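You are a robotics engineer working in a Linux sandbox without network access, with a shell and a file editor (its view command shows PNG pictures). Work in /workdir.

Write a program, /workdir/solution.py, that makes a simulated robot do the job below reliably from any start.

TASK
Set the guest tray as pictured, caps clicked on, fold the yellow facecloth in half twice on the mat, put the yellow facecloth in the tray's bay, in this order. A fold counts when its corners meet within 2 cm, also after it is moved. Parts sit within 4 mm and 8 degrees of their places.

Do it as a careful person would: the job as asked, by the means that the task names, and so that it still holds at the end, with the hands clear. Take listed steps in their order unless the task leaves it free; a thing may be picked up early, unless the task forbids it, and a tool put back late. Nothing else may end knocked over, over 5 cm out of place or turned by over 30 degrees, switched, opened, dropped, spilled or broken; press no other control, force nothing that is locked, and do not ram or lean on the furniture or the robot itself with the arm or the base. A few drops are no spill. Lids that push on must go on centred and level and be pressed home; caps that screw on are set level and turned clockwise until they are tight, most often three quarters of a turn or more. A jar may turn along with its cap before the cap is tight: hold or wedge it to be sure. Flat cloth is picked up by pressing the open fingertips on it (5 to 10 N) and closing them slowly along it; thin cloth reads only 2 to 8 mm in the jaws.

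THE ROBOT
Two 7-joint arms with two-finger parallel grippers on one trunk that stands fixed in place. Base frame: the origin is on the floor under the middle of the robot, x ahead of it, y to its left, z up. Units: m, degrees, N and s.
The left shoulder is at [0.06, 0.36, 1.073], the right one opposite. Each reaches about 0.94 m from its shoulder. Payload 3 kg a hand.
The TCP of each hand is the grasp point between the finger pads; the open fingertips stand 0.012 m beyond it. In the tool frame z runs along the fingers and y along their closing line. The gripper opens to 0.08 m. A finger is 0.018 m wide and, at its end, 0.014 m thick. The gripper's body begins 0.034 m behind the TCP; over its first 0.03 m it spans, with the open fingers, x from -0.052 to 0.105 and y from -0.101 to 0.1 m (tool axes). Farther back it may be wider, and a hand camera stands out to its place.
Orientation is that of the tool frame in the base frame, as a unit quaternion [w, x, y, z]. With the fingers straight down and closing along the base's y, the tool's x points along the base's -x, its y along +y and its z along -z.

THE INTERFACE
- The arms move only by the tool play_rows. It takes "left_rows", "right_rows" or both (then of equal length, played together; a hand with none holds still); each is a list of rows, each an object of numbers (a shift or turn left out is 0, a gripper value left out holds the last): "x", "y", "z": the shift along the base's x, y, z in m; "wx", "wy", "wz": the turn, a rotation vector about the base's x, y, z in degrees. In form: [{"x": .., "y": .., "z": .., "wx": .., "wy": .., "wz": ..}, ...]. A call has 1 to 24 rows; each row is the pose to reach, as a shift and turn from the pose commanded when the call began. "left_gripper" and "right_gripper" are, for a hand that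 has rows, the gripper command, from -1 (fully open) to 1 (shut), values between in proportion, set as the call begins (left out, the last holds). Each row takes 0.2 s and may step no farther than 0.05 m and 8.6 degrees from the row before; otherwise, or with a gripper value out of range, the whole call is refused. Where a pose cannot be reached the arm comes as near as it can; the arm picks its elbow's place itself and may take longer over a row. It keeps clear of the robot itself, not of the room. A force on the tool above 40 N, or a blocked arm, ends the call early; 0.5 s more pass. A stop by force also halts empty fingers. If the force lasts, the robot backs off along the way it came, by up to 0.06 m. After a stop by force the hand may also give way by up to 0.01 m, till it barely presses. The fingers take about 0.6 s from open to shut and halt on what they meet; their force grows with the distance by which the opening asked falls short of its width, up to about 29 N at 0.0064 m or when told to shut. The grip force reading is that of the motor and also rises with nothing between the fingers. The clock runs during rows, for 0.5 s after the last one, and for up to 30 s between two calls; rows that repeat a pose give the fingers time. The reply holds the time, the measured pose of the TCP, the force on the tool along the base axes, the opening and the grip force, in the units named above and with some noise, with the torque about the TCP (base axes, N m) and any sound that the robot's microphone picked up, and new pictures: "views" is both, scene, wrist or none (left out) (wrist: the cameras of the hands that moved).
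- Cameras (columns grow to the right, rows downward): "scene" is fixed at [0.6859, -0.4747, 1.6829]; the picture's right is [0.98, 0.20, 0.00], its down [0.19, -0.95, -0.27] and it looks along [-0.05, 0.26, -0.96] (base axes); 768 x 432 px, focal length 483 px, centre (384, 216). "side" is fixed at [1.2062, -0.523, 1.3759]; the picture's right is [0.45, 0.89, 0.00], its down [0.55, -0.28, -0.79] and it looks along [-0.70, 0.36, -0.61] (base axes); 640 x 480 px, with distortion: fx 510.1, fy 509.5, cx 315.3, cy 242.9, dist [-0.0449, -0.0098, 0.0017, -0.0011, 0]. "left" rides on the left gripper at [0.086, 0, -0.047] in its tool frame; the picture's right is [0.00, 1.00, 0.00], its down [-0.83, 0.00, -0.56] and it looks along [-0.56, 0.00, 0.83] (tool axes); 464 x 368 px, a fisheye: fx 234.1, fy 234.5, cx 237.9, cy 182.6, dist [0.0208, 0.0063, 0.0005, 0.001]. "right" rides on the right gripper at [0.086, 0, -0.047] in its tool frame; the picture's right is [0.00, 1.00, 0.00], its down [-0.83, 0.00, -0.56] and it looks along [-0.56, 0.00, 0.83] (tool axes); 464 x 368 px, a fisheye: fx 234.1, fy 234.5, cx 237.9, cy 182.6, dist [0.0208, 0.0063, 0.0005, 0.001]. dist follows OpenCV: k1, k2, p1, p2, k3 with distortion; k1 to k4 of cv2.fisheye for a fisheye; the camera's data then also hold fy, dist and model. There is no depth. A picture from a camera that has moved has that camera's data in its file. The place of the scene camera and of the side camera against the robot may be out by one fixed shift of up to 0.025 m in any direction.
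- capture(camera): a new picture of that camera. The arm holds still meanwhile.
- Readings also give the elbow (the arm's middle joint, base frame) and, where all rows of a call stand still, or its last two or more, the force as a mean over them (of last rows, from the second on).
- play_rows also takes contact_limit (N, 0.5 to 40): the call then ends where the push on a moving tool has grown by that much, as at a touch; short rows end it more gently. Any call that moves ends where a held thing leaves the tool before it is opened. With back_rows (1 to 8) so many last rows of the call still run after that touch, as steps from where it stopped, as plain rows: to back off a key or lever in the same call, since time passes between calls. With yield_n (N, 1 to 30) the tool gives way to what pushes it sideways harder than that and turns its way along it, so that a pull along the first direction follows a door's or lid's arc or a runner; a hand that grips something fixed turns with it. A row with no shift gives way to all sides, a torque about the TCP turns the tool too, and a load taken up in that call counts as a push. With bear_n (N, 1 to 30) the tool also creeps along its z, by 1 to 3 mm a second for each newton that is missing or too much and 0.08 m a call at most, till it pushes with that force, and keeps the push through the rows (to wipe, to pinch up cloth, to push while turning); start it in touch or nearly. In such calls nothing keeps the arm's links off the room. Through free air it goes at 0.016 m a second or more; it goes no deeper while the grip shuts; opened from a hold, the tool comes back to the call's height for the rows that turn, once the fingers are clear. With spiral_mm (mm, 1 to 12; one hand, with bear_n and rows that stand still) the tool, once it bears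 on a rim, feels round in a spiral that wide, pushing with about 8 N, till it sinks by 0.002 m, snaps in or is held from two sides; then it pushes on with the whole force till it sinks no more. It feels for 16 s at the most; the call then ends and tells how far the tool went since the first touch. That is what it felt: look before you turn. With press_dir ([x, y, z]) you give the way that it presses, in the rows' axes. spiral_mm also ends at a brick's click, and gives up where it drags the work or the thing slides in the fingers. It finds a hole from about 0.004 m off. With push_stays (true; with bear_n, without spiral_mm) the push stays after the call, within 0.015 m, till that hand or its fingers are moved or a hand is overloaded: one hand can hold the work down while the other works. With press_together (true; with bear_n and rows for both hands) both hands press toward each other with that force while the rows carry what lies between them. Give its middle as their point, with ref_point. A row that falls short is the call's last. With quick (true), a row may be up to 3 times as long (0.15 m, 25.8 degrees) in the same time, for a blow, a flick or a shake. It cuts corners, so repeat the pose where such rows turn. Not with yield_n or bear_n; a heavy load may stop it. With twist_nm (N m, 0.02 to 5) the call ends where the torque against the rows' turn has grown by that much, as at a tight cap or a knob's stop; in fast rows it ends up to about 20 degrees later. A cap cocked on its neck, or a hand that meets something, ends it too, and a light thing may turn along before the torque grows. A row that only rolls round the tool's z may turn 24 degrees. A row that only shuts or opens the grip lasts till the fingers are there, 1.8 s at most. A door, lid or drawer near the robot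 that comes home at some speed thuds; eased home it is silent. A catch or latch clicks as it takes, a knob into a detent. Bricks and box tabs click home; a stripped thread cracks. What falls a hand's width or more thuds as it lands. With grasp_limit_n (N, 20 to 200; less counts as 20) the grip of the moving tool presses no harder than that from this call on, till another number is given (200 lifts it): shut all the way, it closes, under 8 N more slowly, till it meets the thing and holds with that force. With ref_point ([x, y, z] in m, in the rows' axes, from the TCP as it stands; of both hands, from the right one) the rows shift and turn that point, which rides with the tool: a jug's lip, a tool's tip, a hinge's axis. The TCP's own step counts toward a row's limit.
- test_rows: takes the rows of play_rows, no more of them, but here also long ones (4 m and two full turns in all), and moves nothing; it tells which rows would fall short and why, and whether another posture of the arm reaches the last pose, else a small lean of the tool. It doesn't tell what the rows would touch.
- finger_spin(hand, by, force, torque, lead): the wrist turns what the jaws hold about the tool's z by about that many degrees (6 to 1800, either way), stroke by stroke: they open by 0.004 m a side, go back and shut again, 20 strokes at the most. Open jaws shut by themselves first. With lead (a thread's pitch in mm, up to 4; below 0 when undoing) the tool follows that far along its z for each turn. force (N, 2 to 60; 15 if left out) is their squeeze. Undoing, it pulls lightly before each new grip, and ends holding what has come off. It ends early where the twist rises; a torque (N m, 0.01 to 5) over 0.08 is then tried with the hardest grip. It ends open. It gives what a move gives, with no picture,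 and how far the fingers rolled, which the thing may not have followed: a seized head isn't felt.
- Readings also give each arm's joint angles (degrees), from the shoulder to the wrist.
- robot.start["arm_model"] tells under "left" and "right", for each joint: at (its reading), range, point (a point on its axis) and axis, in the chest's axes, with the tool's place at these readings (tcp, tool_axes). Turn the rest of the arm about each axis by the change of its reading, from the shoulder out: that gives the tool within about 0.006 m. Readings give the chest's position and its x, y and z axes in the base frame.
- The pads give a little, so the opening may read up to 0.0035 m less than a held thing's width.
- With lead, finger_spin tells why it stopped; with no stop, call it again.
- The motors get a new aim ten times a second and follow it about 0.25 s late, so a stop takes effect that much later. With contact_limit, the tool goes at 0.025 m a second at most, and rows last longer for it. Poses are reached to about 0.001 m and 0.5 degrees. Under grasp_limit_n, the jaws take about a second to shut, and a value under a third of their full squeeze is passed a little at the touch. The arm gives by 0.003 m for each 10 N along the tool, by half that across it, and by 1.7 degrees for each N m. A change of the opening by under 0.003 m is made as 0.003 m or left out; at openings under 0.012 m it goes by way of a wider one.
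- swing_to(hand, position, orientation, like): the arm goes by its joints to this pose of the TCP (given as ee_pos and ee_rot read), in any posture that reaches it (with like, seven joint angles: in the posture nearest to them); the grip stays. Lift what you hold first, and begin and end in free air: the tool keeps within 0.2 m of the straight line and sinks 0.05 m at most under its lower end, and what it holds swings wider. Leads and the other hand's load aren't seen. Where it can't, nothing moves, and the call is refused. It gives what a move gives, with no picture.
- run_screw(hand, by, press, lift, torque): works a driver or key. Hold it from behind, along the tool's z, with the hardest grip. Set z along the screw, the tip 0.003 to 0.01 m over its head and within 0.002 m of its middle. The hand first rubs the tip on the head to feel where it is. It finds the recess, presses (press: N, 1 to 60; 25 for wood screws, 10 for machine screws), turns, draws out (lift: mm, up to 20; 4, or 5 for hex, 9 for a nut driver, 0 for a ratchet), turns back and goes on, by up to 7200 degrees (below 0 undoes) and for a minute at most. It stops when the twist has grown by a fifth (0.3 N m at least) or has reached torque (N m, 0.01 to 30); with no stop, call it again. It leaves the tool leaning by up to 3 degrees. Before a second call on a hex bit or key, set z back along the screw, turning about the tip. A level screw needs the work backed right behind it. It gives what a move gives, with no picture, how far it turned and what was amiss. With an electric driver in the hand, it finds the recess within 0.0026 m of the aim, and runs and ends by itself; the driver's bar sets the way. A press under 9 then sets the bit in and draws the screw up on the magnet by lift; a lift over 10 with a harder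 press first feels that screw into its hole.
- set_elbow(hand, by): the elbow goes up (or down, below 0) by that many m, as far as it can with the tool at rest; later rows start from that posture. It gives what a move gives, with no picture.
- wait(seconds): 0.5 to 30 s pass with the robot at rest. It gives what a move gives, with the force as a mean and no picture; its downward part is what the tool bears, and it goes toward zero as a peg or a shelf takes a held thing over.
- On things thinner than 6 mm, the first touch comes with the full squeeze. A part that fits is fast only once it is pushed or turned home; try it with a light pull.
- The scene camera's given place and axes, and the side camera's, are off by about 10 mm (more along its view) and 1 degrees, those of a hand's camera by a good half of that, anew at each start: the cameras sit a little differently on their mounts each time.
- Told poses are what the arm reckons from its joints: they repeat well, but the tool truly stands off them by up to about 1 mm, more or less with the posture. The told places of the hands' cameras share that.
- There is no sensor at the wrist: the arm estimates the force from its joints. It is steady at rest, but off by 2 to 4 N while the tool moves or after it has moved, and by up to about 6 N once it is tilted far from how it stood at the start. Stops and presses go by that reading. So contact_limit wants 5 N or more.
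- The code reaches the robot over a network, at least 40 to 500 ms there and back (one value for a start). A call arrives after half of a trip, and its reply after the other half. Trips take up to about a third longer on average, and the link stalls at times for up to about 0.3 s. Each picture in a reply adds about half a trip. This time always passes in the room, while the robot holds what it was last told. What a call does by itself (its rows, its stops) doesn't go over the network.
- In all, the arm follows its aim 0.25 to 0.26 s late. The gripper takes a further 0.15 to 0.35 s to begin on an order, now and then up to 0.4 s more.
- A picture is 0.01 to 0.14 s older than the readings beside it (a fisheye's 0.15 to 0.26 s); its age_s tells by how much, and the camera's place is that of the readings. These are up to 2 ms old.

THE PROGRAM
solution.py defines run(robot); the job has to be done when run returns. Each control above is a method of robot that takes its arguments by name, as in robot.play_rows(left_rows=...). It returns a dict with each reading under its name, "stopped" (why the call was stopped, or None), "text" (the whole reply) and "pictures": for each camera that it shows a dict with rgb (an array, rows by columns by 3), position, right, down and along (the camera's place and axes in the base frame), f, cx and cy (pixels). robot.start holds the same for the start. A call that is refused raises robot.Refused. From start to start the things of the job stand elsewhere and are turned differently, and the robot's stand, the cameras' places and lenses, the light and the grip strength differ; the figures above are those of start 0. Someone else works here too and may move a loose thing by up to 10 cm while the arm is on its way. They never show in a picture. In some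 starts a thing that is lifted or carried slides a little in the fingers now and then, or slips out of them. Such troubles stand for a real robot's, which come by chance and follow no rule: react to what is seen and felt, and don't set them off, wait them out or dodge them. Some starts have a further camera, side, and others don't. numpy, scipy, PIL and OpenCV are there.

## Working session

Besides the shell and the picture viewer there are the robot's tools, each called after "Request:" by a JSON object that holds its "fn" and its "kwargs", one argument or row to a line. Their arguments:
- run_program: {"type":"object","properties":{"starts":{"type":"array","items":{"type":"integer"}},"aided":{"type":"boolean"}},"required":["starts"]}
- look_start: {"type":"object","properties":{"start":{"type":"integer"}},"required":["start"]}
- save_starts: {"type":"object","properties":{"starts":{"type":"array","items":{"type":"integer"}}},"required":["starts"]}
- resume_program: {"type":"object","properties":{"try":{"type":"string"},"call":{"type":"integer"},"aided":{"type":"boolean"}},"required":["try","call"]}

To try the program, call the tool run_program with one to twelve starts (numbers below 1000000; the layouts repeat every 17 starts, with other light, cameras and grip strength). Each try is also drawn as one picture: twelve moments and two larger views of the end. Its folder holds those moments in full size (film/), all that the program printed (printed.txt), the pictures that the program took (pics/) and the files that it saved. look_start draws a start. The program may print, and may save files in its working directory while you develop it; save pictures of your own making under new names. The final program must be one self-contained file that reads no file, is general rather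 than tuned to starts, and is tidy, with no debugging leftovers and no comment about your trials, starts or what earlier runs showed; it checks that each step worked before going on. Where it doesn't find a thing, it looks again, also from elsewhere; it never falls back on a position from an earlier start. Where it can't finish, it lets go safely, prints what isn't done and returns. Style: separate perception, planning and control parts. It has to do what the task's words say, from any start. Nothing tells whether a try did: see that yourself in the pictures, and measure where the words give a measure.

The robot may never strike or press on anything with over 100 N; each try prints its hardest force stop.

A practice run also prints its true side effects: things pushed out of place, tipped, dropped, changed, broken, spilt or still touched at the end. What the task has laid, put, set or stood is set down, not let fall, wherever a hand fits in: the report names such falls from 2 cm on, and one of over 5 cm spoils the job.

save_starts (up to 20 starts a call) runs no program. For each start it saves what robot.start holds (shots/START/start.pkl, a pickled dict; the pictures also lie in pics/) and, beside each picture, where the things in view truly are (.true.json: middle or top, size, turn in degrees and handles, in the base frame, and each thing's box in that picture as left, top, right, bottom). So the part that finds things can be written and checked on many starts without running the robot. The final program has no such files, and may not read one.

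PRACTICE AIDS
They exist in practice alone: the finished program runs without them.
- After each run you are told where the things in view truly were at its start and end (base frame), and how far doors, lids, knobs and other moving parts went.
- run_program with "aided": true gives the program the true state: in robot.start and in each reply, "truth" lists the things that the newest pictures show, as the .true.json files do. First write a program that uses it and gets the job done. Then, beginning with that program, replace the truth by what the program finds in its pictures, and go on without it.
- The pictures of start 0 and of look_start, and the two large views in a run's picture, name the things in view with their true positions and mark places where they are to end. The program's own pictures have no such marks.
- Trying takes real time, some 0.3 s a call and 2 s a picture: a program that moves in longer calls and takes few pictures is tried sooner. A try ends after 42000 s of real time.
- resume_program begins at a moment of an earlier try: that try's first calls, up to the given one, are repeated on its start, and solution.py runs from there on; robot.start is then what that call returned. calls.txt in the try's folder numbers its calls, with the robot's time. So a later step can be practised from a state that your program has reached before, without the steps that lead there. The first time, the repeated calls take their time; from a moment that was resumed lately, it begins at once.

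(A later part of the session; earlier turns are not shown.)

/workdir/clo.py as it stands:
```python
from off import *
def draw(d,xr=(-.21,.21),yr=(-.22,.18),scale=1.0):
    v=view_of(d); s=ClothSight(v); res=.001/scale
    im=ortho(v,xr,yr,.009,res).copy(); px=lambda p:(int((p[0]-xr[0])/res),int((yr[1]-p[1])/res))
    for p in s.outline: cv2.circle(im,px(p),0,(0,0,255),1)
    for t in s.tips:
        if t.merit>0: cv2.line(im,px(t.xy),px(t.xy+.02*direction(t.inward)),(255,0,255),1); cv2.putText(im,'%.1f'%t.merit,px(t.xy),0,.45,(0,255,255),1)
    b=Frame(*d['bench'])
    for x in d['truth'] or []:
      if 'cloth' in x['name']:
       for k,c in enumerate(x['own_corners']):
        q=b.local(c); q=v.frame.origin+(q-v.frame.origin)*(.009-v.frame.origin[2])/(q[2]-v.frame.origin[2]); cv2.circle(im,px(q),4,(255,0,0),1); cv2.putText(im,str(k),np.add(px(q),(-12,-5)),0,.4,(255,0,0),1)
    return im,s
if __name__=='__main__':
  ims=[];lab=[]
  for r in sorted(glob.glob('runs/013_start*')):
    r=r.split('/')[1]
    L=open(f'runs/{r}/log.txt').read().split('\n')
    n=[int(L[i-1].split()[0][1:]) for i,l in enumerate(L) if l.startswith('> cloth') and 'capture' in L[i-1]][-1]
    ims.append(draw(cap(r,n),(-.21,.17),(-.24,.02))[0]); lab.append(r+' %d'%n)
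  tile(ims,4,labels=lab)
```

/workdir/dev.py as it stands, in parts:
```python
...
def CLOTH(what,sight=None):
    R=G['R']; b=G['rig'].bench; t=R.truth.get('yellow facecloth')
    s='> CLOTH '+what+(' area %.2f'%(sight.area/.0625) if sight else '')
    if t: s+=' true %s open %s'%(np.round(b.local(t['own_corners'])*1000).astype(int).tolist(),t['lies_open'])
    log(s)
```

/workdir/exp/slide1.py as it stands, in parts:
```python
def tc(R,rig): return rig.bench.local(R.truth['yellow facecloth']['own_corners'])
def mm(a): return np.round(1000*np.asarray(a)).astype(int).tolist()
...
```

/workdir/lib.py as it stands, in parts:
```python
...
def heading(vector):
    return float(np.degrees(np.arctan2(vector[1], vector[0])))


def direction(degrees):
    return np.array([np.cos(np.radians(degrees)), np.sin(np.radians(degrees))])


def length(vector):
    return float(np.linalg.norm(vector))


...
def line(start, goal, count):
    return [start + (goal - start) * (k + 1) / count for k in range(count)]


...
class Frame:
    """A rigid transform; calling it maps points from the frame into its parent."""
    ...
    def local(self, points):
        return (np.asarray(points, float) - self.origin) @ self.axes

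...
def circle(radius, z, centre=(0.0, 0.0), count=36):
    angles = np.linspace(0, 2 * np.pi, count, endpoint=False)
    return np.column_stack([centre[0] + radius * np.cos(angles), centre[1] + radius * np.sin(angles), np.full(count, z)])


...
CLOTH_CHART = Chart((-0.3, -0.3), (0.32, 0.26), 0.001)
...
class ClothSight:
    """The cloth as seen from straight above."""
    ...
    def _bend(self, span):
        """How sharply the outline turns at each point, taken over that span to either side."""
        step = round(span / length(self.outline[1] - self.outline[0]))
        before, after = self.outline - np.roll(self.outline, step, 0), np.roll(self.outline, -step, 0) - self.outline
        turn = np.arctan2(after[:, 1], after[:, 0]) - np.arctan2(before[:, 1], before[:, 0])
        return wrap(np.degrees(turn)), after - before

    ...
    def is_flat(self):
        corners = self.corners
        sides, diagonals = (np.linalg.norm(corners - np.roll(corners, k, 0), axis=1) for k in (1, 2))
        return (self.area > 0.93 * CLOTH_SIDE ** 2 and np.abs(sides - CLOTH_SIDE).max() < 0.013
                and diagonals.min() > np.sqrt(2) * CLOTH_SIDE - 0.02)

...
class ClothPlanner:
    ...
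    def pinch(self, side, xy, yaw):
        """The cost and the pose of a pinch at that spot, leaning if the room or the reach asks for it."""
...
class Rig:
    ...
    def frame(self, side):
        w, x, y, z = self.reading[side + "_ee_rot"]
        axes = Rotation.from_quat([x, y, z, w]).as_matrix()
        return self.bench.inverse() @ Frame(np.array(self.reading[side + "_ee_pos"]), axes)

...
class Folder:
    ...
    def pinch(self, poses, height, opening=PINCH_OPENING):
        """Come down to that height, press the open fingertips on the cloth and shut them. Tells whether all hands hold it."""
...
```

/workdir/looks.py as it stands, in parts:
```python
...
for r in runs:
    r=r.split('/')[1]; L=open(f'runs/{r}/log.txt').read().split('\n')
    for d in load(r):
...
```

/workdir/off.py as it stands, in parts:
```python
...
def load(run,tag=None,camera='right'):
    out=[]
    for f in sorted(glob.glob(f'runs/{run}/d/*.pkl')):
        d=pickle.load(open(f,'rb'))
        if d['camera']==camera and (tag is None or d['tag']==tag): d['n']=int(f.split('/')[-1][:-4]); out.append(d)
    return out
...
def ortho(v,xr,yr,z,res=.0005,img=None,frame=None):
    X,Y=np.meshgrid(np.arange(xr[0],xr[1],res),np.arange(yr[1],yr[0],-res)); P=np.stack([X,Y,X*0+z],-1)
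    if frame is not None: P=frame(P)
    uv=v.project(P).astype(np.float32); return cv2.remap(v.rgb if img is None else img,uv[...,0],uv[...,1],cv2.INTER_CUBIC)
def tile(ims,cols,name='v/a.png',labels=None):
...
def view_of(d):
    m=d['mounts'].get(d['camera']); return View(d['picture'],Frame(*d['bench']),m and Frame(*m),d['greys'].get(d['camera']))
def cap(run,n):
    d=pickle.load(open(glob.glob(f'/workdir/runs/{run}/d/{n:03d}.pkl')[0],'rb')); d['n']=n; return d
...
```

```bash
cd /workdir
cat > pairs.py <<'E'
"dataset of looks with labelled tips -> /tmp/looks.pkl"
from off import *
import re
D=[]
for r in sorted(glob.glob('runs/01[4-7]_start*')+glob.glob('runs/0[2-9]?_start*')):
    r=r.split('/')[1]; L=open(f'runs/{r}/log.txt').read().split('\n')
    for d in load(r):
        if not d['tag'].startswith('look') or not d['truth']: continue
        t=[x for x in d['truth'] if 'cloth' in x['name']]
        if not t: continue
        v=view_of(d); s=ClothSight(v)
        if s.area<.008: continue
        C=Frame(*d['bench']).local(t[0]['own_corners']); o=v.frame.origin; P=(o+(C-o)*((.009-o[2])/(C[:,2]-o[2]))[:,None])[:,:2]
        i=[k for k,l in enumerate(L) if l.startswith(' #%d '%d['n'])][0]; grip=None; ev=[]
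        for l in L[i+1:]:
            if l.startswith('> look') or l.startswith('> folded'): break
            if l.startswith('> grip'): grip=dict(eval('['+l[7:].replace(') (','),(')+']'))
            if l.startswith(('> pinched','> span')): ev.append(l[2:])
            if 'left the tool' in l: ev.append('SLIP')
        s.tips; s.view=None
        D.append(dict(run=r,n=d['n'],tag=d['tag'],s=s,C=C,P=P,open=t[0]['lies_open'],grip=grip,ev=ev))
pickle.dump(D,open('/tmp/looks.pkl','wb')); print(len(D))
E
./py pairs.py; cat > /tmp/t.py <<'E'
from off import *
from collections import Counter,defaultdict
D=pickle.load(open('/tmp/looks.pkl','rb'))
def label(d,xy,r=.016):
    k=np.argmin(np.linalg.norm(d['P']-xy,axis=1))
    if length(d['P'][k]-xy)>r: return None
    if sorted(np.linalg.norm(d['P']-d['P'][k],axis=1))[1]<.04: return 'dbl'
    return int(k)
def good(d):
    T=[(label(d,t.xy),t) for t in d['s'].tips]; T=[(k,t) for k,t in T if isinstance(k,int)]
    return [(a,b) for i,(k,a) in enumerate(T) for m,b in T[:i] if (k-m)%2 and length(a.xy-b.xy)>.15]
tr=defaultdict(Counter)
for d,e in zip(D,D[1:]):
    if d['run']!=e['run'] or not d['grip'] or d['run'].startswith('015') or e['tag']=='look 0': continue
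    ks=[label(d,np.array(p[:2]),.045) for p in d['grip'].values()]
    if len(ks)==1: act='one '+('corner' if isinstance(ks[0],int) else str(ks[0]))
    elif all(isinstance(k,int) for k in ks): act='adjacent' if (ks[0]-ks[1])%2 else 'diagonal'
    else: act='+'.join(sorted('corner' if isinstance(k,int) else str(k) for k in ks))
    if 'SLIP' in d['ev']: act+=' slip'
    out='flat' if e['open']>.93 else 'pair' if good(e) else 'none'
    tr[act][out]+=1; tr['had pair' if good(d) else 'no pair']['->'+act.replace(' slip','')]+=1
    if act=='adjacent' and out!='flat': print(d['run'],d['n'],e['open'],d['ev'])
for k,v in sorted(tr.items()): print(k,dict(v))
E
./py /tmp/t.py
```

```text
212
014_start0 88 0.58 ["pinched ('left', 0.0027, np.float64(0.0211)) ('right', 0.0, np.float64(0.019))"]
014_start0 122 0.76 ["pinched ('left', 0.0, np.float64(0.0887)) ('right', 0.0, np.float64(0.1813))"]
014_start0 133 0.76 ["pinched ('left', 0.0, np.float64(0.0951)) ('right', 0.0, np.float64(0.1806))"]
014_start0 144 0.76 ["pinched ('left', 0.0, np.float64(0.0909)) ('right', 0.0, np.float64(0.1761))"]
014_start0 155 0.76 ["pinched ('left', 0.0, np.float64(0.0906)) ('right', 0.0, np.float64(0.1752))"]
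014_start3 45 0.46 ["pinched ('left', 0.0034, np.float64(0.0197)) ('right', 0.0, np.float64(0.0193))"]
014_start3 80 0.44 ["pinched ('left', 0.0034, np.float64(0.0229)) ('right', 0.0074, np.float64(0.0214))", "span 0.2165 stopped in row 7 (right hand): the force on the tool changed by as much as was asked; the commanded pose now lies on the row's line, as far along as the tool got"]
014_start3 94 0.8 ["pinched ('left', 0.005, np.float64(0.0158)) ('right', 0.0043, np.float64(0.0227))", 'span 0.2414 None']
014_start3 111 0.43 ["pinched ('left', 0.0047, np.float64(0.019)) ('right', 0.0, np.float64(0.0187))"]
014_start8 31 0.46 ["pinched ('left', 0.0063, np.float64(0.0194)) ('right', 0.0047, np.float64(0.0216))", 'span 0.2442 None']
014_start8 49 0.93 ["pinched ('left', 0.0065, np.float64(0.0192)) ('right', 0.0065, np.float64(0.0212))", "span 0.2159 stopped in row 6 (left hand): the force on the tool changed by as much as was asked; the commanded pose now lies on the row's line, as far along as the tool got"]
014_start9 61 0.47 ["pinched ('left', 0.0044, np.float64(0.0205)) ('right', 0.0, np.float64(0.0228))"]
017_start1 43 0.88 ["pinched ('left', 0.0069, 0.0218) ('right', 0.0043, 0.0193)", 'span 0.2093 True 0.0043 0.0041']
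017_start1 100 0.82 ["pinched ('left', 0.0, 0.0186) ('right', 0.0043, 0.0186)", "pinched ('left', 0.0, 0.0183)"]
017_start1 115 0.8 ["pinched ('left', 0.001, 0.0181) ('right', 0.0, 0.0166)", "pinched ('left', 0.0066, 0.019) ('right', 0.0049, 0.018)", 'span 0.1865 True 0.0064 0.0048']
017_start10 46 0.82 ["pinched ('left', 0.0, 0.0211) ('right', 0.0056, 0.0202)", "pinched ('left', 0.0059, 0.0191)", 'span 0.1955 True 0.0053 0.0030']
017_start10 65 0.77 ["pinched ('left', 0.0, 0.025) ('right', 0.0, 0.0439)", "pinched ('left', 0.0066, 0.0199) ('right', 0.0, 0.0462)"]
017_start10 148 0.56 ["pinched ('left', 0.0, 0.024) ('right', 0.0066, 0.0202)", "pinched ('left', 0.0079, 0.0267)", 'span 0.2139 True 0.0073 0.0063']
017_start10 217 0.92 ["pinched ('left', 0.0, 0.0194) ('right', 0.0043, 0.0189)", "pinched ('left', 0.0, 0.0196)"]
017_start10 232 0.9 ["pinched ('left', 0.0, 0.0229) ('right', 0.0, 0.0452)", "pinched ('left', 0.0076, 0.0201) ('right', 0.0, 0.0468)"]
017_start11 45 0.56 ["pinched ('left', 0.0024, 0.0227) ('right', 0.0043, 0.0197)", 'span 0.2173 True 0.0024 0.0041']
017_start12 153 0.91 ["pinched ('left', 0.0043, 0.0182) ('right', 0.0051, 0.0184)", 'span 0.2003 True 0.0043 0.0049']
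017_start13 172 0.81 ["pinched ('left', 0.004, 0.0152) ('right', 0.0, 0.0193)", "pinched ('right', 0.005, 0.0206)", 'span 0.2205 True 0.0032 0.0050']
017_start13 225 0.35 ["pinched ('left', 0.0108, 0.0199) ('right', 0.005, 0.0188)", 'span 0.2269 True 0.0090 0.0047']
017_start13 253 0.42 ["pinched ('left', 0.004, 0.0201) ('right', 0.0126, 0.0265)", 'span 0.2339 False 0.0040 0.0115']
017_start2 44 0.45 ["pinched ('left', 0.0, 0.0301) ('right', 0.0, 0.0207)", "pinched ('left', 0.0052, 0.0195) ('right', 0.0, 0.0188)"]
017_start4 58 0.52 ["pinched ('left', 0.0073, 0.0153) ('right', 0.0055, 0.0197)", 'span 0.2341 False 0.0068 0.0055']
017_start4 72 0.86 ["pinched ('left', 0.0037, 0.0157) ('right', 0.0079, 0.0213)", 'span 0.2315 False 0.0037 0.0055']
017_start4 142 0.49 ["pinched ('left', 0.0, 0.0225) ('right', 0.0024, 0.0253)", "pinched ('left', 0.0, 0.0232)"]
017_start4 172 0.38 ["pinched ('left', 0.0, 0.0233) ('right', 0.0062, 0.0265)", "pinched ('left', 0.0068, 0.0248)", 'span 0.2236 True 0.0066 0.0044']
017_start4 192 0.58 ["pinched ('left', 0.0075, 0.0186) ('right', 0.0042, 0.0249)", 'span 0.2345 False 0.0068 0.0040']
017_start4 206 0.71 ["pinched ('left', 0.0059, 0.0208) ('right', 0.0077, 0.019)", 'span 0.2279 True 0.0048 0.0035']
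017_start4 223 0.74 ["pinched ('left', 0.0066, 0.0192) ('right', 0.0075, 0.0225)", 'span 0.1964 True 0.0057 0.0051']
017_start4 237 0.74 []
017_start5 54 0.58 []
017_start6 148 0.62 ["pinched ('left', 0.0034, 0.0244) ('right', 0.0, 0.0225)", "pinched ('right', 0.0103, 0.025)", 'span 0.2138 True 0.0029 0.0085']
017_start6 168 0.86 ["pinched ('left', 0.007, 0.0205) ('right', 0.0047, 0.0188)", 'span 0.1960 True 0.0047 0.0043']
017_start8 120 0.81 ["pinched ('left', 0.0085, 0.0211) ('right', 0.0061, 0.0189)", 'span 0.2082 True 0.0070 0.0049']
017_start8 219 0.76 ["pinched ('left', 0.004, 0.0208) ('right', 0.0077, 0.019)", 'span 0.1943 True 0.0036 0.0061']
None+corner {'pair': 24, 'flat': 1, 'none': 3}
None+corner slip {'pair': 1}
None+dbl {'pair': 4, 'none': 1}
adjacent {'none': 10, 'pair': 29, 'flat': 20}
corner+dbl {'pair': 5, 'flat': 3, 'none': 5}
dbl+dbl {'none': 2, 'flat': 1}
dbl+dbl slip {'pair': 1}
diagonal {'none': 3, 'pair': 4}
had pair {'->adjacent': 51, '->None+corner': 19, '->diagonal': 5, '->one corner': 8, '->corner+dbl': 1, '->one None': 1}
no pair {'->one corner': 10, '->None+corner': 10, '->corner+dbl': 12, '->adjacent': 8, '->diagonal': 2, '->None+dbl': 5, '->dbl+dbl': 4}
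one None {'none': 1}
one corner {'none': 12, 'pair': 6}
```

```bash
cd /workdir && cat > ba.py <<'E'
"ba.py run:n ... : cloth look and the next one, side by side"
from clo import *
D=pickle.load(open('/tmp/looks.pkl','rb')); ims=[];lab=[];sc=.6
for a in sys.argv[1:]:
    r,s,n=a.split(':'); r='%03d_start%s'%(int(r),s); i=[k for k,d in enumerate(D) if d['run']==r and d['n']==int(n)][0]
    for d in D[i:i+2]:
        im,_=draw(cap(r,d['n']),scale=sc)
        if d is D[i]:
            for side,p in d['grip'].items():
                c=np.array([(p[0]+.21),(.18-p[1])])*1000*sc; e=direction(p[3]+90)*[1,-1]*25*sc
                cv2.line(im,tuple((c-e).astype(int)),tuple((c+e).astype(int)),(0,0,0) if side=='left' else (0,80,255),2)
        ims.append(im); lab.append(a if d is D[i] else '-> %.2f'%d['open'])
tile(ims,6,labels=lab)
E
./py ba.py 17:1:43 17:1:115 17:10:46 17:11:45 17:12:153 17:13:172 17:4:58 17:4:72 17:4:206 17:4:223 17:6:168 17:8:120 17:8:219 14:3:94 14:8:31
```

```text
(no output)
```

View /workdir/v/a.png

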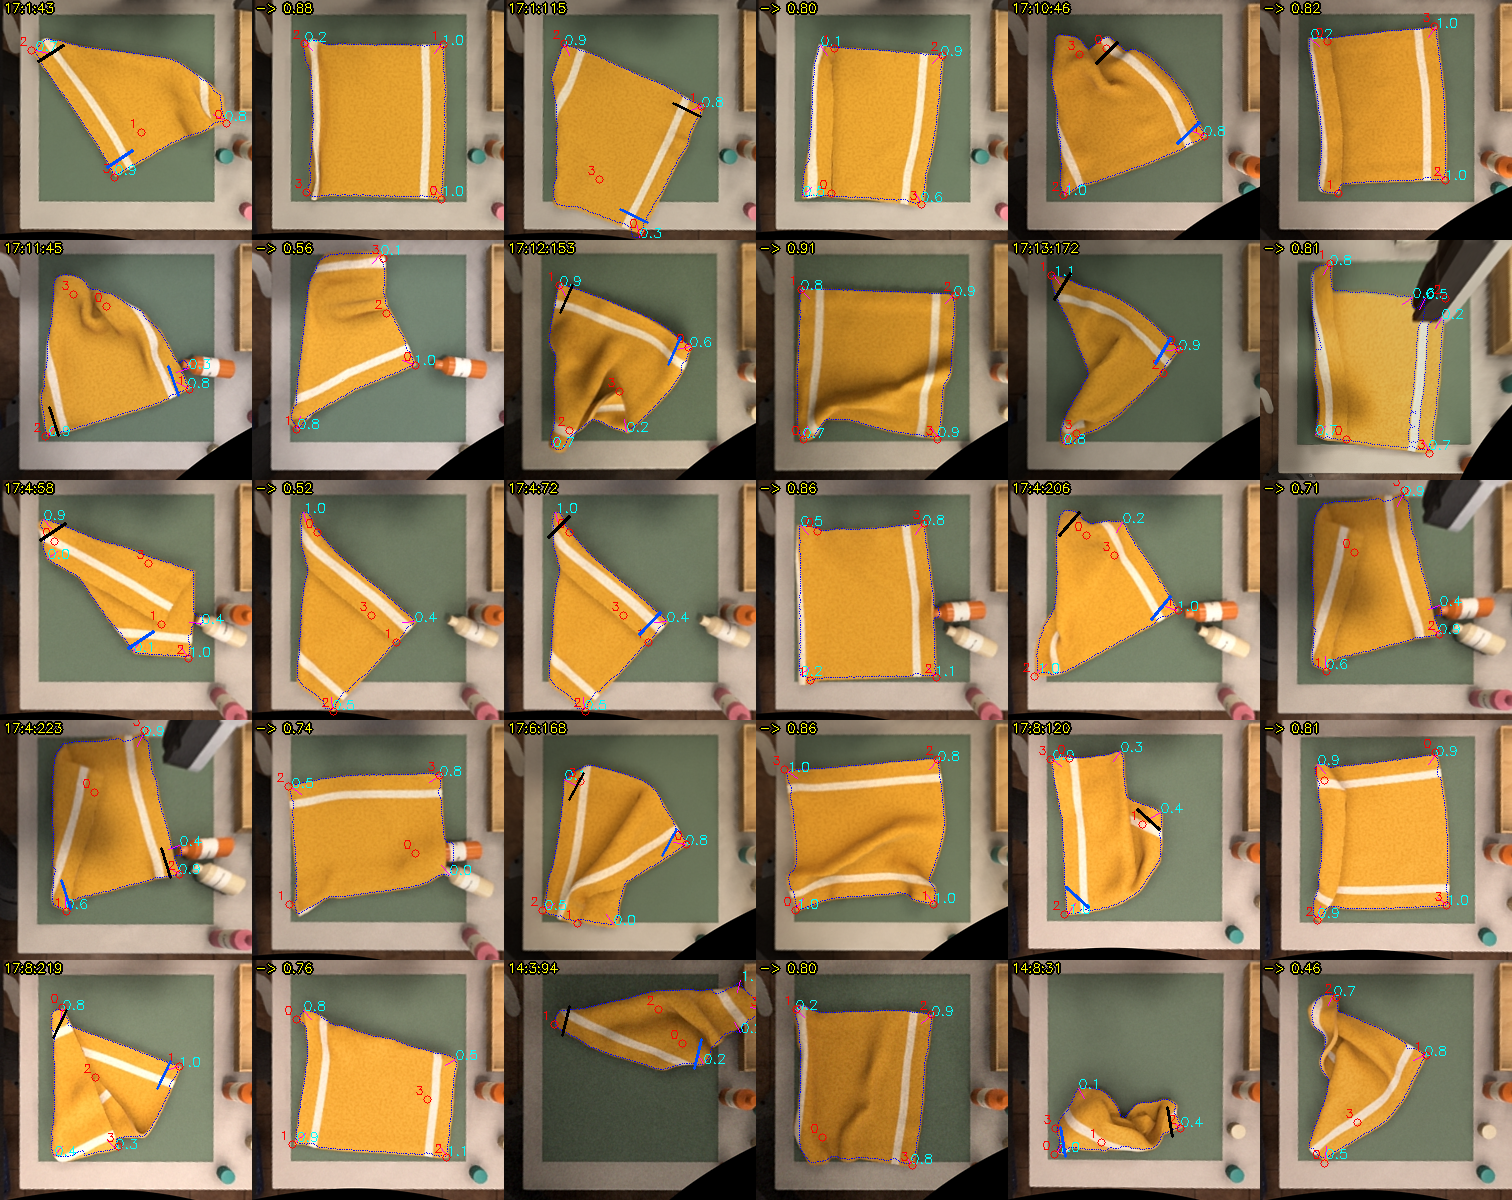

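```bash
cd /workdir
cat > /tmp/t.py <<'E'
from off import *
ims=[];lab=[]
for r in sorted(glob.glob('runs/017_start*')):
    r=r.split('/')[1]
    for d in load(r):
        if not d['tag'].startswith('folded'): continue
        v=view_of(d); s=ClothSight(v)
        if s.area>.05: continue
        L=np.log(cv2.GaussianBlur(v.rgb[...,0].astype(np.float32),(0,0),.8)+4)
        im=ortho(v,(-.18,.06),(-.18,.14),.012,.001,img=L); m=np.median(im[100:220,80:160])
        im=np.dstack([np.clip((im-m)*3+.6,0,1)*255]*3).astype(np.uint8).copy()
        b=Frame(*d['bench']); t=[x for x in d['truth'] if 'cloth' in x['name']][0]
        for c in b.local(t['own_corners']): cv2.circle(im,(int((c[0]+.18)*1000),int((.14-c[1])*1000)),3,(255,0,0) if c[2]>.0125 else (0,255,0),1)
        ims.append(im); lab.append(r[9:]+' %d'%d['n'])
tile(ims,6,labels=lab)
E
./py /tmp/t.py
```

```text
(no output)
```

View /workdir/v/a.png

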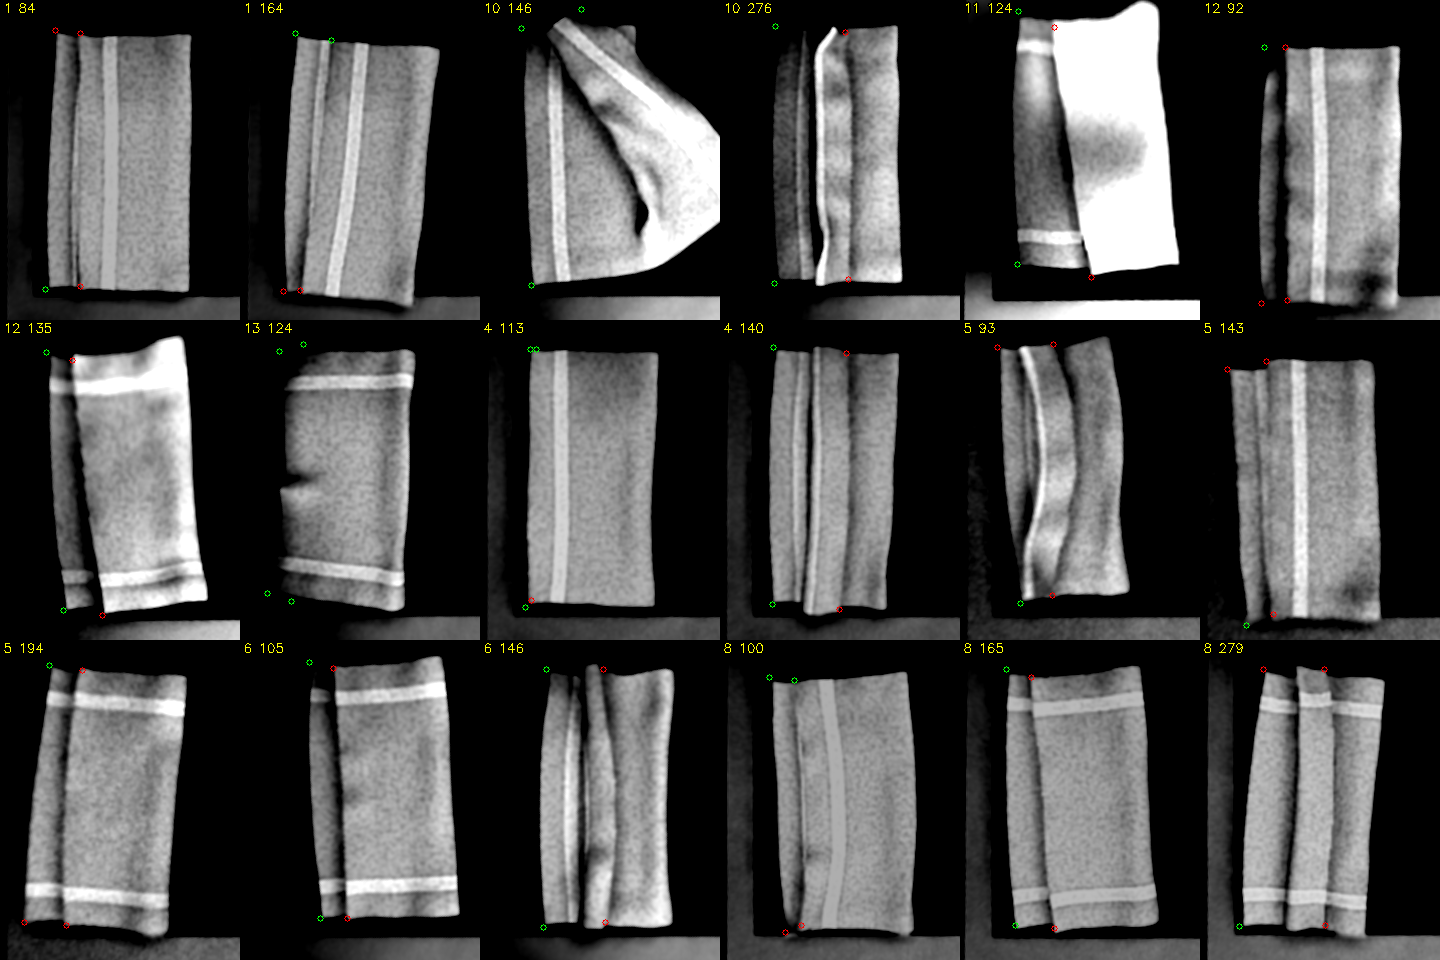

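```bash
cd /workdir && for r in 009 010 011; do for d in runs/${r}_*; do echo "=== $d"; tail -n 45 $d/solution.py | cut -c1-220; cat $d/printed.txt | cut -c1-200 | tail -n 30; done; done 2>/dev/null | head -190
```

```text
=== runs/009_start12
import sys,os; sys.path.insert(0,'/workdir')
from xlib import *
import xlib
def run(robot):
    x=X(robot); x.cap('scene'); t=T(x)
    def cs(): return np.array([t.l(p) for p in x.truth['yellow facecloth']['own_corners']])
    tests=[(30,12,4,6,0,0),(30,12,12,9,0,0),(40,18,12,8,0,0),(40,18,4,8,0,0),(30,25,12,8,0,0),(30,25,4,8,0,0),(40,30,8,8,0,0),(30,12,8,8,8,0),(24,8,6,8,8,0),
      (30,15,0,8,0,45),(40,20,0,8,0,45),(30,12,0,8,8,45),(30,30,0,8,0,45),(50,15,8,8,0,0),(40,10,8,8,0,0),(40,10,8,8,8,0),(30,12,12,8,8,0),(30,12,12,8,0,0)]
    for T_ in tests:
        w,c,l,F,tilt,dg=T_; C=cs(); P={}; ax={}
        for h,k,s in (('left',3,-1),('right',0,1)):
            u=Rz(s*dg)@[1,0,0]; v=Rz(s*dg)@[0,s,0]; ax[h]=(u,v,k)
            P[h]=(C[k]+u*c/1000+v*l/1000,t.tool(90+s*dg,tilt,s*dg))
        x.go({h:(t.w([p[0],p[1],0.06]),R) for h,(p,R) in P.items()},grip={h:w/1000 for h in P})
        x.go({h:(t.w([p[0],p[1],0.022]),None) for h,(p,R) in P.items()},step=0.02)
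        x.go({h:(None,None) for h in P},bear_n=F,hold=6)
        x.go({h:(None,None) for h in P},bear_n=F,hold=8,grip={h:0 for h in P})
        z={h:t.l(x.last[h+'_ee_pos'])[2] for h in P}
        x.go({h:(x.cmd[h][0]+[0,0,0.035],None) for h in P},step=0.02,views='wrist'); C=cs(); s=str(T_)
        for h in P:
            d=C[ax[h][2]]-t.l(x.last[h+'_ee_pos']); s+=' | z%.1f w%.1f gf%.0f corner %s'%(z[h]*1000,x.last[h+'_gripper_width']*1000,x.last[h+'_finger_force'],np.round(np.array([d@ax[h][0],d@ax[h][1],d[2]])*1000).astype(i
        log(s)
        x.go({h:(t.w([p[0]-0.008,p[1],0.024]),None) for h,(p,R) in P.items()},step=0.02)
        x.go({h:(None,None) for h in P},hold=3,grip={h:0.03 for h in P})
        x.go({h:(x.cmd[h][0]+[0,0,0.05],None) for h in P},views='wrist')
    corners(x,t)
=== runs/010_start12
import sys,os; sys.path.insert(0,'/workdir')
from xlib import *
def run(robot):
    x=X(robot); x.cap('scene'); t=T(x); C=corners(x,t); R=t.tool(90)
    pinch3(x,t,{'left':(C[3]+[0.018,-0.008,0],R),'right':(C[0]+[0.018,0.008,0],R)})
    W={}
    for h,a,b,s in (('left',3,2,-1),('right',0,1,1)):
        W[h]=arc(C[a]+[0.018,0.008*s,0],C[b]+[-0.012,0.008*s,0],0.02,0.03,0.09)
    path(x,t,W,views='wrist'); corners(x,t,'folded')
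    x.go({'left':(None,None),'right':(None,None)},hold=4,grip={'left':0.025,'right':0.025},views='wrist'); corners(x,t,'open')
    x.go({h:(x.cmd[h][0]+[0,0,0.1],None) for h in W})
    x.move('left',t.w([-0.55,0.15,0.25]))
    C=top(x,t,'right','top2',90)
    a=(C[0]+C[1])/2; b=(C[2]+C[3])/2; e=(b-a)/np.linalg.norm(b-a); e[2]=0; n=np.array([-e[1],e[0],0]); yaw=np.degrees(np.arctan2(e[1],e[0]))-90
    pinch3(x,t,{'right':(a+0.058*n+0.016*e,t.tool(yaw))},z=0.028)
    path(x,t,{'right':arc(a+0.058*n+0.016*e,b+0.058*n-0.012*e,0.022,0.04,0.085)},views='wrist'); corners(x,t,'folded2')
    x.move('right',w=0.03,hold=4,views='wrist'); corners(x,t,'open'); x.rel('right',[0,0,0.1])
    C=top(x,t,'right','top3',90)
    m=C.mean(0); sp=m-0.118*e+0.06*n
    x.move('right',t.w([sp[0]+0.1,sp[1]+0.05,0.1]),t.tool(180-20),views='wrist')
    pinch3(x,t,{'right':(sp+0.02*e,t.tool(yaw))},w=0.06,n=10,z=0.035)
    x.rel('right',[0,0,0.06],step=0.02,views='wrist'); corners(x,t,'lift')
    x.rel('right',[0,0,0.1],step=0.02,views='wrist'); corners(x,t,'lift'); x.cap('side')
    x.move('right',t.w([0,0.06,0.17]),t.tool(0),step=0.02,hold=3); corners(x,t,'over')
    path(x,t,{'right':[([0,0.06-0.11*s,0.14-0.11*s],None) for s in np.linspace(0,1,12)]},views='wrist'); corners(x,t,'laid')
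    x.move('right',w=0.04,hold=4,views='wrist'); x.rel('right',[0,0,0.1],views='wrist'); corners(x,t,'end');x.cap('side')
=== runs/011_start1
def cam_pose(xy,h,yaw,pitch):
    f=Frame.of_hand(pose([0,0],0,yaw,pitch)); along=f.axes@[-.563,0,.8265]
    c=np.r_[xy,0]-along*h/-along[2]
    return np.r_[c-f.axes@CAMERA_IN_HAND,yaw,pitch,0]
def run(robot):
    R=Rec(robot); g=Rig(R); m=R.truth['mat']; g.bench=Frame.level(*m['top'][:2],.74,m['yaw'])
    L=lambda p:g.bench.local(p)
    def look(tag,c='right'): R.tag=tag; return g.look(c)
    sh=g.shoulder('right'); az=heading(-sh)
    p=g.pose('left'); g.move('left',pose(L([.3,.4,1.1]),.36,p[3]))
    g.move('right',at_height(g.pose('right'),.3))
    for dy,pi,h in((-60,-30,.26),(20,-10,.24),(100,-34,.3),(170,-20,.24)):
        g.move('right',cam_pose([0,-.02],h,az+dy,pi),hold=1); look('cal')
    look('scene','scene')
    for x in(.16,.3,.45):
        a=heading(np.r_[x,-.12]-sh[:2]); q=cam_pose([x,-.1],.27,a+170,-34)
        if g.reaches('right',q): g.move('right',q,hold=1); look('survey')
    for x in(.45,.3,.16):
        a=heading(np.r_[x,-.12]-sh[:2]); q=cam_pose([x,-.1],.25,a,0)
        if g.reaches('right',q): g.move('right',q,hold=1); look('survey2')
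    # cloth
    c=R.truth['yellow facecloth']; C=L(c['own_corners']); tail=(C[0]+C[3])/2; a=heading(C[2]-tail); mid=(C[1]+(C[2]+tail)/2+L(c['centre']))/3
    g.move('right',pose(mid,.15,a),opening=.08); g.move('right',pose(mid,.018,a),step=.03); g.stay(['right'],5,.012)
    g.move('right',pose(mid,.06,a),pose([-.04,-.11],.06,0),pose([-.04,-.11],.022,0),step=.025); g.stay(['right'],4,.06); g.move('right',pose([-.04,-.11],.15,0))
    t=L(R.truth["tray's bay"]['top']); w=t[:2]+[-.088,.0]
    g.move('right',pose(w,.12,90),opening=.03,hold=1); look('wall')
    g.move('right',pose(w,.024,90),step=.03); g.stay(['right'],5,0)
    g.move('right',pose(w,.044,90,0,0),step=.01)
    g.move('right',pose(w+[-.31,0],.044,90),step=.02); g.move('right',pose(w+[-.31,0],.0275,90),step=.01); g.stay(['right'],3,.03); g.move('right',pose(w+[-.31,0],.15,90))
    for yaw,pi,h in((90,-25,.16),(45,-34,.2),(0,-15,.15),(130,-20,.18),(90,0,.2)):
        q=cam_pose([.135,.07],h,yaw,pi)
        if g.reaches('right',q): g.move('right',q,hold=1); look('tray'); log(L(R.truth["tray's bay"]['top']),R.truth["tray's bay"]['yaw'])
    look('scene','scene')
    for n in ['shampoo bottle','lotion bottle','shower gel bottle','bath oil bottle','pot lid','cotton pot','guest soap','soap rest','soap dish']:
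        c=L(R.truth[n]['centre']); a=heading(c-sh); far=length((c-sh)[:2])>.74
        q=pose(c,.14,a) if not far else pose(c[:2]-.07*direction(a),.13,a+175,-35)
        if g.reaches('right',at_height(g.pose('right'),.16),at_height(q,.16),q): g.move('right',at_height(g.pose('right'),.16),at_height(q,.16),q,hold=1,opening=.05); look(n)
    for n in['soap rest','soap dish']:
        c=L(R.truth[n]['centre']); a=heading(c-sh); log(n,length((c-sh)[:2]))
        for back in(0,.02):
          for pi in(-25,-35,-45):
            q=pose(c[:2]-back*direction(a),.016,a+180,pi); log(back,pi); g.reaches('right',raised(q,.05),q)
    w2=w+[-.31,0]
    g.move('right',at_height(g.pose('right'),.18),pose(w2,.18,90),opening=.03); g.move('right',pose(w2,.027,90),step=.03); g.stay(['right'],5,0)
    g.move('right',pose(w2,.044,90),step=.01); g.move('right',pose(w,.044,90),step=.02); g.move('right',pose(w,.0245,90),step=.01); g.stay(['right'],3,.03); g.move('right',pose(w,.15,90),hold=1); look('wall')
=== runs/011_start13
def cam_pose(xy,h,yaw,pitch):
    f=Frame.of_hand(pose([0,0],0,yaw,pitch)); along=f.axes@[-.563,0,.8265]
    c=np.r_[xy,0]-along*h/-along[2]
    return np.r_[c-f.axes@CAMERA_IN_HAND,yaw,pitch,0]
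def run(robot):
    R=Rec(robot); g=Rig(R); m=R.truth['mat']; g.bench=Frame.level(*m['top'][:2],.74,m['yaw'])
    L=lambda p:g.bench.local(p)
    def look(tag,c='right'): R.tag=tag; return g.look(c)
    sh=g.shoulder('right'); az=heading(-sh)
    p=g.pose('left'); g.move('left',pose(L([.3,.4,1.1]),.36,p[3]))
    g.move('right',at_height(g.pose('right'),.3))
    for dy,pi,h in((-60,-30,.26),(20,-10,.24),(100,-34,.3),(170,-20,.24)):
        g.move('right',cam_pose([0,-.02],h,az+dy,pi),hold=1); look('cal')
    look('scene','scene')
    for x in(.16,.3,.45):
        a=heading(np.r_[x,-.12]-sh[:2]); q=cam_pose([x,-.1],.27,a+170,-34)
        if g.reaches('right',q): g.move('right',q,hold=1); look('survey')
    for x in(.45,.3,.16):
        a=heading(np.r_[x,-.12]-sh[:2]); q=cam_pose([x,-.1],.25,a,0)
        if g.reaches('right',q): g.move('right',q,hold=1); look('survey2')
    # cloth
    c=R.truth['yellow facecloth']; C=L(c['own_corners']); tail=(C[0]+C[3])/2; a=heading(C[2]-tail); mid=(C[1]+(C[2]+tail)/2+L(c['centre']))/3
    g.move('right',pose(mid,.15,a),opening=.08); g.move('right',pose(mid,.018,a),step=.03); g.stay(['right'],5,.012)
    g.move('right',pose(mid,.06,a),pose([-.04,-.11],.06,0),pose([-.04,-.11],.022,0),step=.025); g.stay(['right'],4,.06); g.move('right',pose([-.04,-.11],.15,0))
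    t=L(R.truth["tray's bay"]['top']); w=t[:2]+[-.088,.0]
    g.move('right',pose(w,.12,90),opening=.03,hold=1); look('wall')
    g.move('right',pose(w,.024,90),step=.03); g.stay(['right'],5,0)
    g.move('right',pose(w,.044,90,0,0),step=.01)
    g.move('right',pose(w+[-.31,0],.044,90),step=.02); g.move('right',pose(w+[-.31,0],.0275,90),step=.01); g.stay(['right'],3,.03); g.move('right',pose(w+[-.31,0],.15,90))
    for yaw,pi,h in((90,-25,.16),(45,-34,.2),(0,-15,.15),(130,-20,.18),(90,0,.2)):
        q=cam_pose([.135,.07],h,yaw,pi)
        if g.reaches('right',q): g.move('right',q,hold=1); look('tray'); log(L(R.truth["tray's bay"]['top']),R.truth["tray's bay"]['yaw'])
    look('scene','scene')
    for n in ['shampoo bottle','lotion bottle','shower gel bottle','bath oil bottle','pot lid','cotton pot','guest soap','soap rest','soap dish']:
        c=L(R.truth[n]['centre']); a=heading(c-sh); far=length((c-sh)[:2])>.74
        q=pose(c,.14,a) if not far else pose(c[:2]-.07*direction(a),.13,a+175,-35)
        if g.reaches('right',at_height(g.pose('right'),.16),at_height(q,.16),q): g.move('right',at_height(g.pose('right'),.16),at_height(q,.16),q,hold=1,opening=.05); look(n)
    for n in['soap rest','soap dish']:
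        c=L(R.truth[n]['centre']); a=heading(c-sh); log(n,length((c-sh)[:2]))
        for back in(0,.02):
          for pi in(-25,-35,-45):
            q=pose(c[:2]-back*direction(a),.016,a+180,pi); log(back,pi); g.reaches('right',raised(q,.05),q)
    w2=w+[-.31,0]
    g.move('right',at_height(g.pose('right'),.18),pose(w2,.18,90),opening=.03); g.move('right',pose(w2,.027,90),step=.03); g.stay(['right'],5,0)
    g.move('right',pose(w2,.044,90),step=.01); g.move('right',pose(w,.044,90),step=.02); g.move('right',pose(w,.0245,90),step=.01); g.stay(['right'],3,.03); g.move('right',pose(w,.15,90),hold=1); look('wall')
=== runs/011_start15
def cam_pose(xy,h,yaw,pitch):
    f=Frame.of_hand(pose([0,0],0,yaw,pitch)); along=f.axes@[-.563,0,.8265]
    c=np.r_[xy,0]-along*h/-along[2]
    return np.r_[c-f.axes@CAMERA_IN_HAND,yaw,pitch,0]
def run(robot):
    R=Rec(robot); g=Rig(R); m=R.truth['mat']; g.bench=Frame.level(*m['top'][:2],.74,m['yaw'])
    L=lambda p:g.bench.local(p)
    def look(tag,c='right'): R.tag=tag; return g.look(c)
    sh=g.shoulder('right'); az=heading(-sh)
    p=g.pose('left'); g.move('left',pose(L([.3,.4,1.1]),.36,p[3]))
    g.move('right',at_height(g.pose('right'),.3))
    for dy,pi,h in((-60,-30,.26),(20,-10,.24),(100,-34,.3),(170,-20,.24)):
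        g.move('right',cam_pose([0,-.02],h,az+dy,pi),hold=1); look('cal')
    look('scene','scene')
    for x in(.16,.3,.45):
        a=heading(np.r_[x,-.12]-sh[:2]); q=cam_pose([x,-.1],.27,a+170,-34)
        if g.reaches('right',q): g.move('right',q,hold=1); look('survey')
    for x in(.45,.3,.16):
        a=heading(np.r_[x,-.12]-sh[:2]); q=cam_pose([x,-.1],.25,a,0)
        if g.reaches('right',q): g.move('right',q,hold=1); look('survey2')
    # cloth
    c=R.truth['yellow facecloth']; C=L(c['own_corners']); tail=(C[0]+C[3])/2; a=heading(C[2]-tail); mid=(C[1]+(C[2]+tail)/2+L(c['centre']))/3
    g.move('right',pose(mid,.15,a),opening=.08); g.move('right',pose(mid,.018,a),step=.03); g.stay(['right'],5,.012)
    g.move('right',pose(mid,.06,a),pose([-.04,-.11],.06,0),pose([-.04,-.11],.022,0),step=.025); g.stay(['right'],4,.06); g.move('right',pose([-.04,-.11],.15,0))
    t=L(R.truth["tray's bay"]['top']); w=t[:2]+[-.088,.0]
    g.move('right',pose(w,.12,90),opening=.03,hold=1); look('wall')
    g.move('right',pose(w,.024,90),step=.03); g.stay(['right'],5,0)
    g.move('right',pose(w,.044,90,0,0),step=.01)
    g.move('right',pose(w+[-.31,0],.044,90),step=.02); g.move('right',pose(w+[-.31,0],.0275,90),step=.01); g.stay(['right'],3,.03); g.move('right',pose(w+[-.31,0],.15,90))
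    for yaw,pi,h in((90,-25,.16),(45,-34,.2),(0,-15,.15),(130,-20,.18),(90,0,.2)):
        q=cam_pose([.135,.07],h,yaw,pi)
        if g.reaches('right',q): g.move('right',q,hold=1); look('tray'); log(L(R.truth["tray's bay"]['top']),R.truth["tray's bay"]['yaw'])
    look('scene','scene')
    for n in ['shampoo bottle','lotion bottle','shower gel bottle','bath oil bottle','pot lid','cotton pot','guest soap','soap rest','soap dish']:
        c=L(R.truth[n]['centre']); a=heading(c-sh); far=length((c-sh)[:2])>.74
        q=pose(c,.14,a) if not far else pose(c[:2]-.07*direction(a),.13,a+175,-35)
        if g.reaches('right',at_height(g.pose('right'),.16),at_height(q,.16),q): g.move('right',at_height(g.pose('right'),.16),at_height(q,.16),q,hold=1,opening=.05); look(n)
    for n in['soap rest','soap dish']:
        c=L(R.truth[n]['centre']); a=heading(c-sh); log(n,length((c-sh)[:2]))
        for back in(0,.02):
          for pi in(-25,-35,-45):
            q=pose(c[:2]-back*direction(a),.016,a+180,pi); log(back,pi); g.reaches('right',raised(q,.05),q)
    w2=w+[-.31,0]
```

```bash
cd /workdir && cat > /tmp/t.py <<'E'
from off import *
from scipy.optimize import minimize
D=pickle.load(open('/tmp/looks.pkl','rb'))
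def label(d,xy,r=.018):
    k=np.argmin(np.linalg.norm(d['P']-xy,axis=1))
    if length(d['P'][k]-xy)>r: return None
    if sorted(np.linalg.norm(d['P']-d['P'][k],axis=1))[1]<.03: return 'dbl'
    return int(k)
X=[];Y=[];G=[]
for g,d in enumerate(D):
    s=d['s']; T=[t for t in s.tips if t.merit>-.3]; N=len(s.outline); sp=np.linalg.norm(np.diff(s.outline,axis=0),axis=1).mean()
    idx=[int(np.argmin(np.linalg.norm(s.outline-t.xy,axis=1))) for t in T]
    for i,a in enumerate(T):
        for j,b in enumerate(T[:i]):
            ch=length(a.xy-b.xy)
            if ch<.15: continue
            n=(idx[j]-idx[i])%N; st=idx[i] if n<N/2 else idx[j]; n=min(n,N-n); arc=n*sp
            seg=s.outline[(st+np.arange(n))%N]
            bend=np.abs(s._bend(.009)[0][(st+np.arange(6,n-6))%N]).max()
            u=direction(heading(seg[-1]-seg[0])+90)
            inner=seg[8:-8]; st_=np.mean([np.any(s.stripes[tuple(np.clip(((p+np.outer(np.arange(.02,.045,.004),u)-CLOTH_CHART.low)/.001).astype(int)[:,::-1],0,559).T)]) for p in inner])
            ka,kb=label(d,a.xy),label(d,b.xy)
            Y.append(isinstance(ka,int) and isinstance(kb,int) and (ka-kb)%2==1); G.append(g)
            X.append([min(a.merit,b.merit),max(a.merit,b.merit),min(abs(arc-.25),.04)/.04,min(bend,50)/50,min(max(ch-.26,0),.03)/.03,st_,s.area/.0625,arc,ch])
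X=np.array(X);Y=np.array(Y);G=np.array(G); print(len(Y),Y.sum())
print('arc of adjacent',np.percentile(X[Y,7],[5,25,50,75,95])*1000,'chord',np.percentile(X[Y,8],[5,25,50,75,95])*1000)
for cols in ([0,1],[0,1,2],[0,1,2,4],[0,1,2,3,4],[0,1,2,4,6],[0,1,2,3,4,5,6]):
    A=np.c_[X[:,cols],np.ones(len(X))]
    f=lambda w:np.sum(np.logaddexp(0,-(2*Y-1)*(A@w)))+.05*w@w
    w=minimize(f,np.zeros(A.shape[1])).x; z=A@w
    hit=[Y[G==g][np.argmax(z[G==g])] for g in set(G) if Y[G==g].any()]
    print(cols,w,'loss %.0f'%f(w),'top1 %d/%d'%(sum(hit),len(hit)))
E
./py /tmp/t.py
```

```text
1173 283
arc of adjacent [200.7  242.78 251.58 254.89 278.53] chord [181.88 231.82 246.3  250.45 254.3 ]
[0, 1] [ 3.12  0.7  -3.24] loss 526 top1 94/136
[0, 1, 2] [ 2.41  1.53 -4.13 -1.12] loss 351 top1 121/136
[0, 1, 2, 4] [ 2.86  1.64 -2.73 -8.06 -1.7 ] loss 304 top1 124/136
[0, 1, 2, 3, 4] [ 2.64  1.72 -2.33 -1.16 -8.27 -1.05] loss 299 top1 125/136
[0, 1, 2, 4, 6] [ 2.39  1.43 -2.57 -8.15  2.   -2.6 ] loss 296 top1 124/136
[0, 1, 2, 3, 4, 5, 6] [ 2.25  1.21 -2.43 -0.68 -7.82  1.02  1.8  -2.28] loss 288 top1 126/136
```

```bash
cd /workdir && cut -c1-200 runs/010_start12/log.txt | grep -v "^ *#" | head -20; grep -n "bear" runs/010_start12/log.txt | cut -c1-220; sed -n 88,108p runs/019_start9/calls.txt | cut -c1-120
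```

```text
 corners [[-392, -207, 6], [-163, -215, 6], [-146, 39, 10], [-394, 42, 18]] sides [229, 254, 247, 249] open 0.96
pinch left 0.0043 31.8 [-374.2   33.8   17.9] [2.2, -2.0, 7.1]
pinch right 0.0062 7.5 [-374.1 -198.4   18.5] [0.5, -1.3, 7.8]
pinched corners [[-392, -204, 4], [-170, -217, 6], [-151, 38, 11], [-375, 45, 6]] sides [221, 256, 224, 248] open 0.93
folded corners [[-188, -211, 13], [-170, -217, 4], [-156, 39, 8], [-162, 42, 14]] sides [20, 256, 8, 253] open 0.43
open corners [[-197, -208, 17], [-170, -217, 6], [-156, 39, 9], [-154, 42, 45]] sides [29, 256, 36, 255] open 0.43
top2 corners [[-115, -210, 6], [-170, -217, 6], [-154, 38, 7], [-124, 43, 7]] sides [55, 255, 30, 253] open 0.56
pinch right 0.0084 24.5 [-200.7 -193.8   20.7] [1.0, 3.3, 8.3]
pinched corners [[-123, -218, 6], [-174, -208, 6], [-154, 33, 7], [-124, 35, 6]] sides [51, 241, 29, 253] open 0.52
folded2 corners [[-115, 18, 46], [-172, 12, 26], [-153, 26, 6], [-123, 30, 6]] sides [60, 30, 30, 42] open 0.24
open corners [[-112, 62, 36], [-162, 30, 50], [-153, 26, 6], [-123, 30, 6]] sides [60, 45, 30, 45] open 0.27
top3 corners [[-113, 72, 7], [-158, 62, 12], [-153, 26, 6], [-123, 30, 6]] sides [46, 36, 30, 43] open 0.34
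pinch right 0.0097 27.5 [-197.7  -53.6   29.1] [-3.7, -3.3, 10.0]
pinched corners [[-116, 69, 6], [-158, 47, 17], [-154, 24, 6], [-124, 28, 6]] sides [48, 26, 29, 41] open 0.3
lift corners [[-122, 54, 7], [-162, 30, 15], [-157, 7, 6], [-127, 10, 6]] sides [47, 25, 29, 44] open 0.26
lift corners [[-132, -45, 35], [-154, -34, 77], [-157, -59, 67], [-133, -59, 69]] sides [49, 27, 24, 36] open 0.12
over corners [[66, 59, 15], [45, 78, 58], [43, 53, 48], [66, 51, 50]] sides [51, 26, 23, 36] open 0.12
laid corners [[67, 64, 11], [42, 47, 39], [36, 21, 11], [59, 21, 11]] sides [41, 38, 22, 44] open 0.28
end corners [[67, 64, 11], [45, 56, 30], [36, 21, 11], [59, 21, 11]] sides [30, 41, 23, 43] open 0.29
88 199.1 s play_rows
89 201.3 s play_rows
90 205.2 s play_rows
91 205.3 s capture
92 208.5 s play_rows
93 212.3 s play_rows
94 213.6 s play_rows
95 215.6 s play_rows
96 219.6 s play_rows
97 220.3 s play_rows
98 224.3 s play_rows
99 227.9 s play_rows
100 229.3 s play_rows
101 231.5 s play_rows
102 234.6 s play_rows
103 234.7 s capture
104 238.2 s play_rows
105 239.0 s play_rows
106 241.2 s play_rows
107 242.7 s play_rows
108 244.1 s play_rows
```

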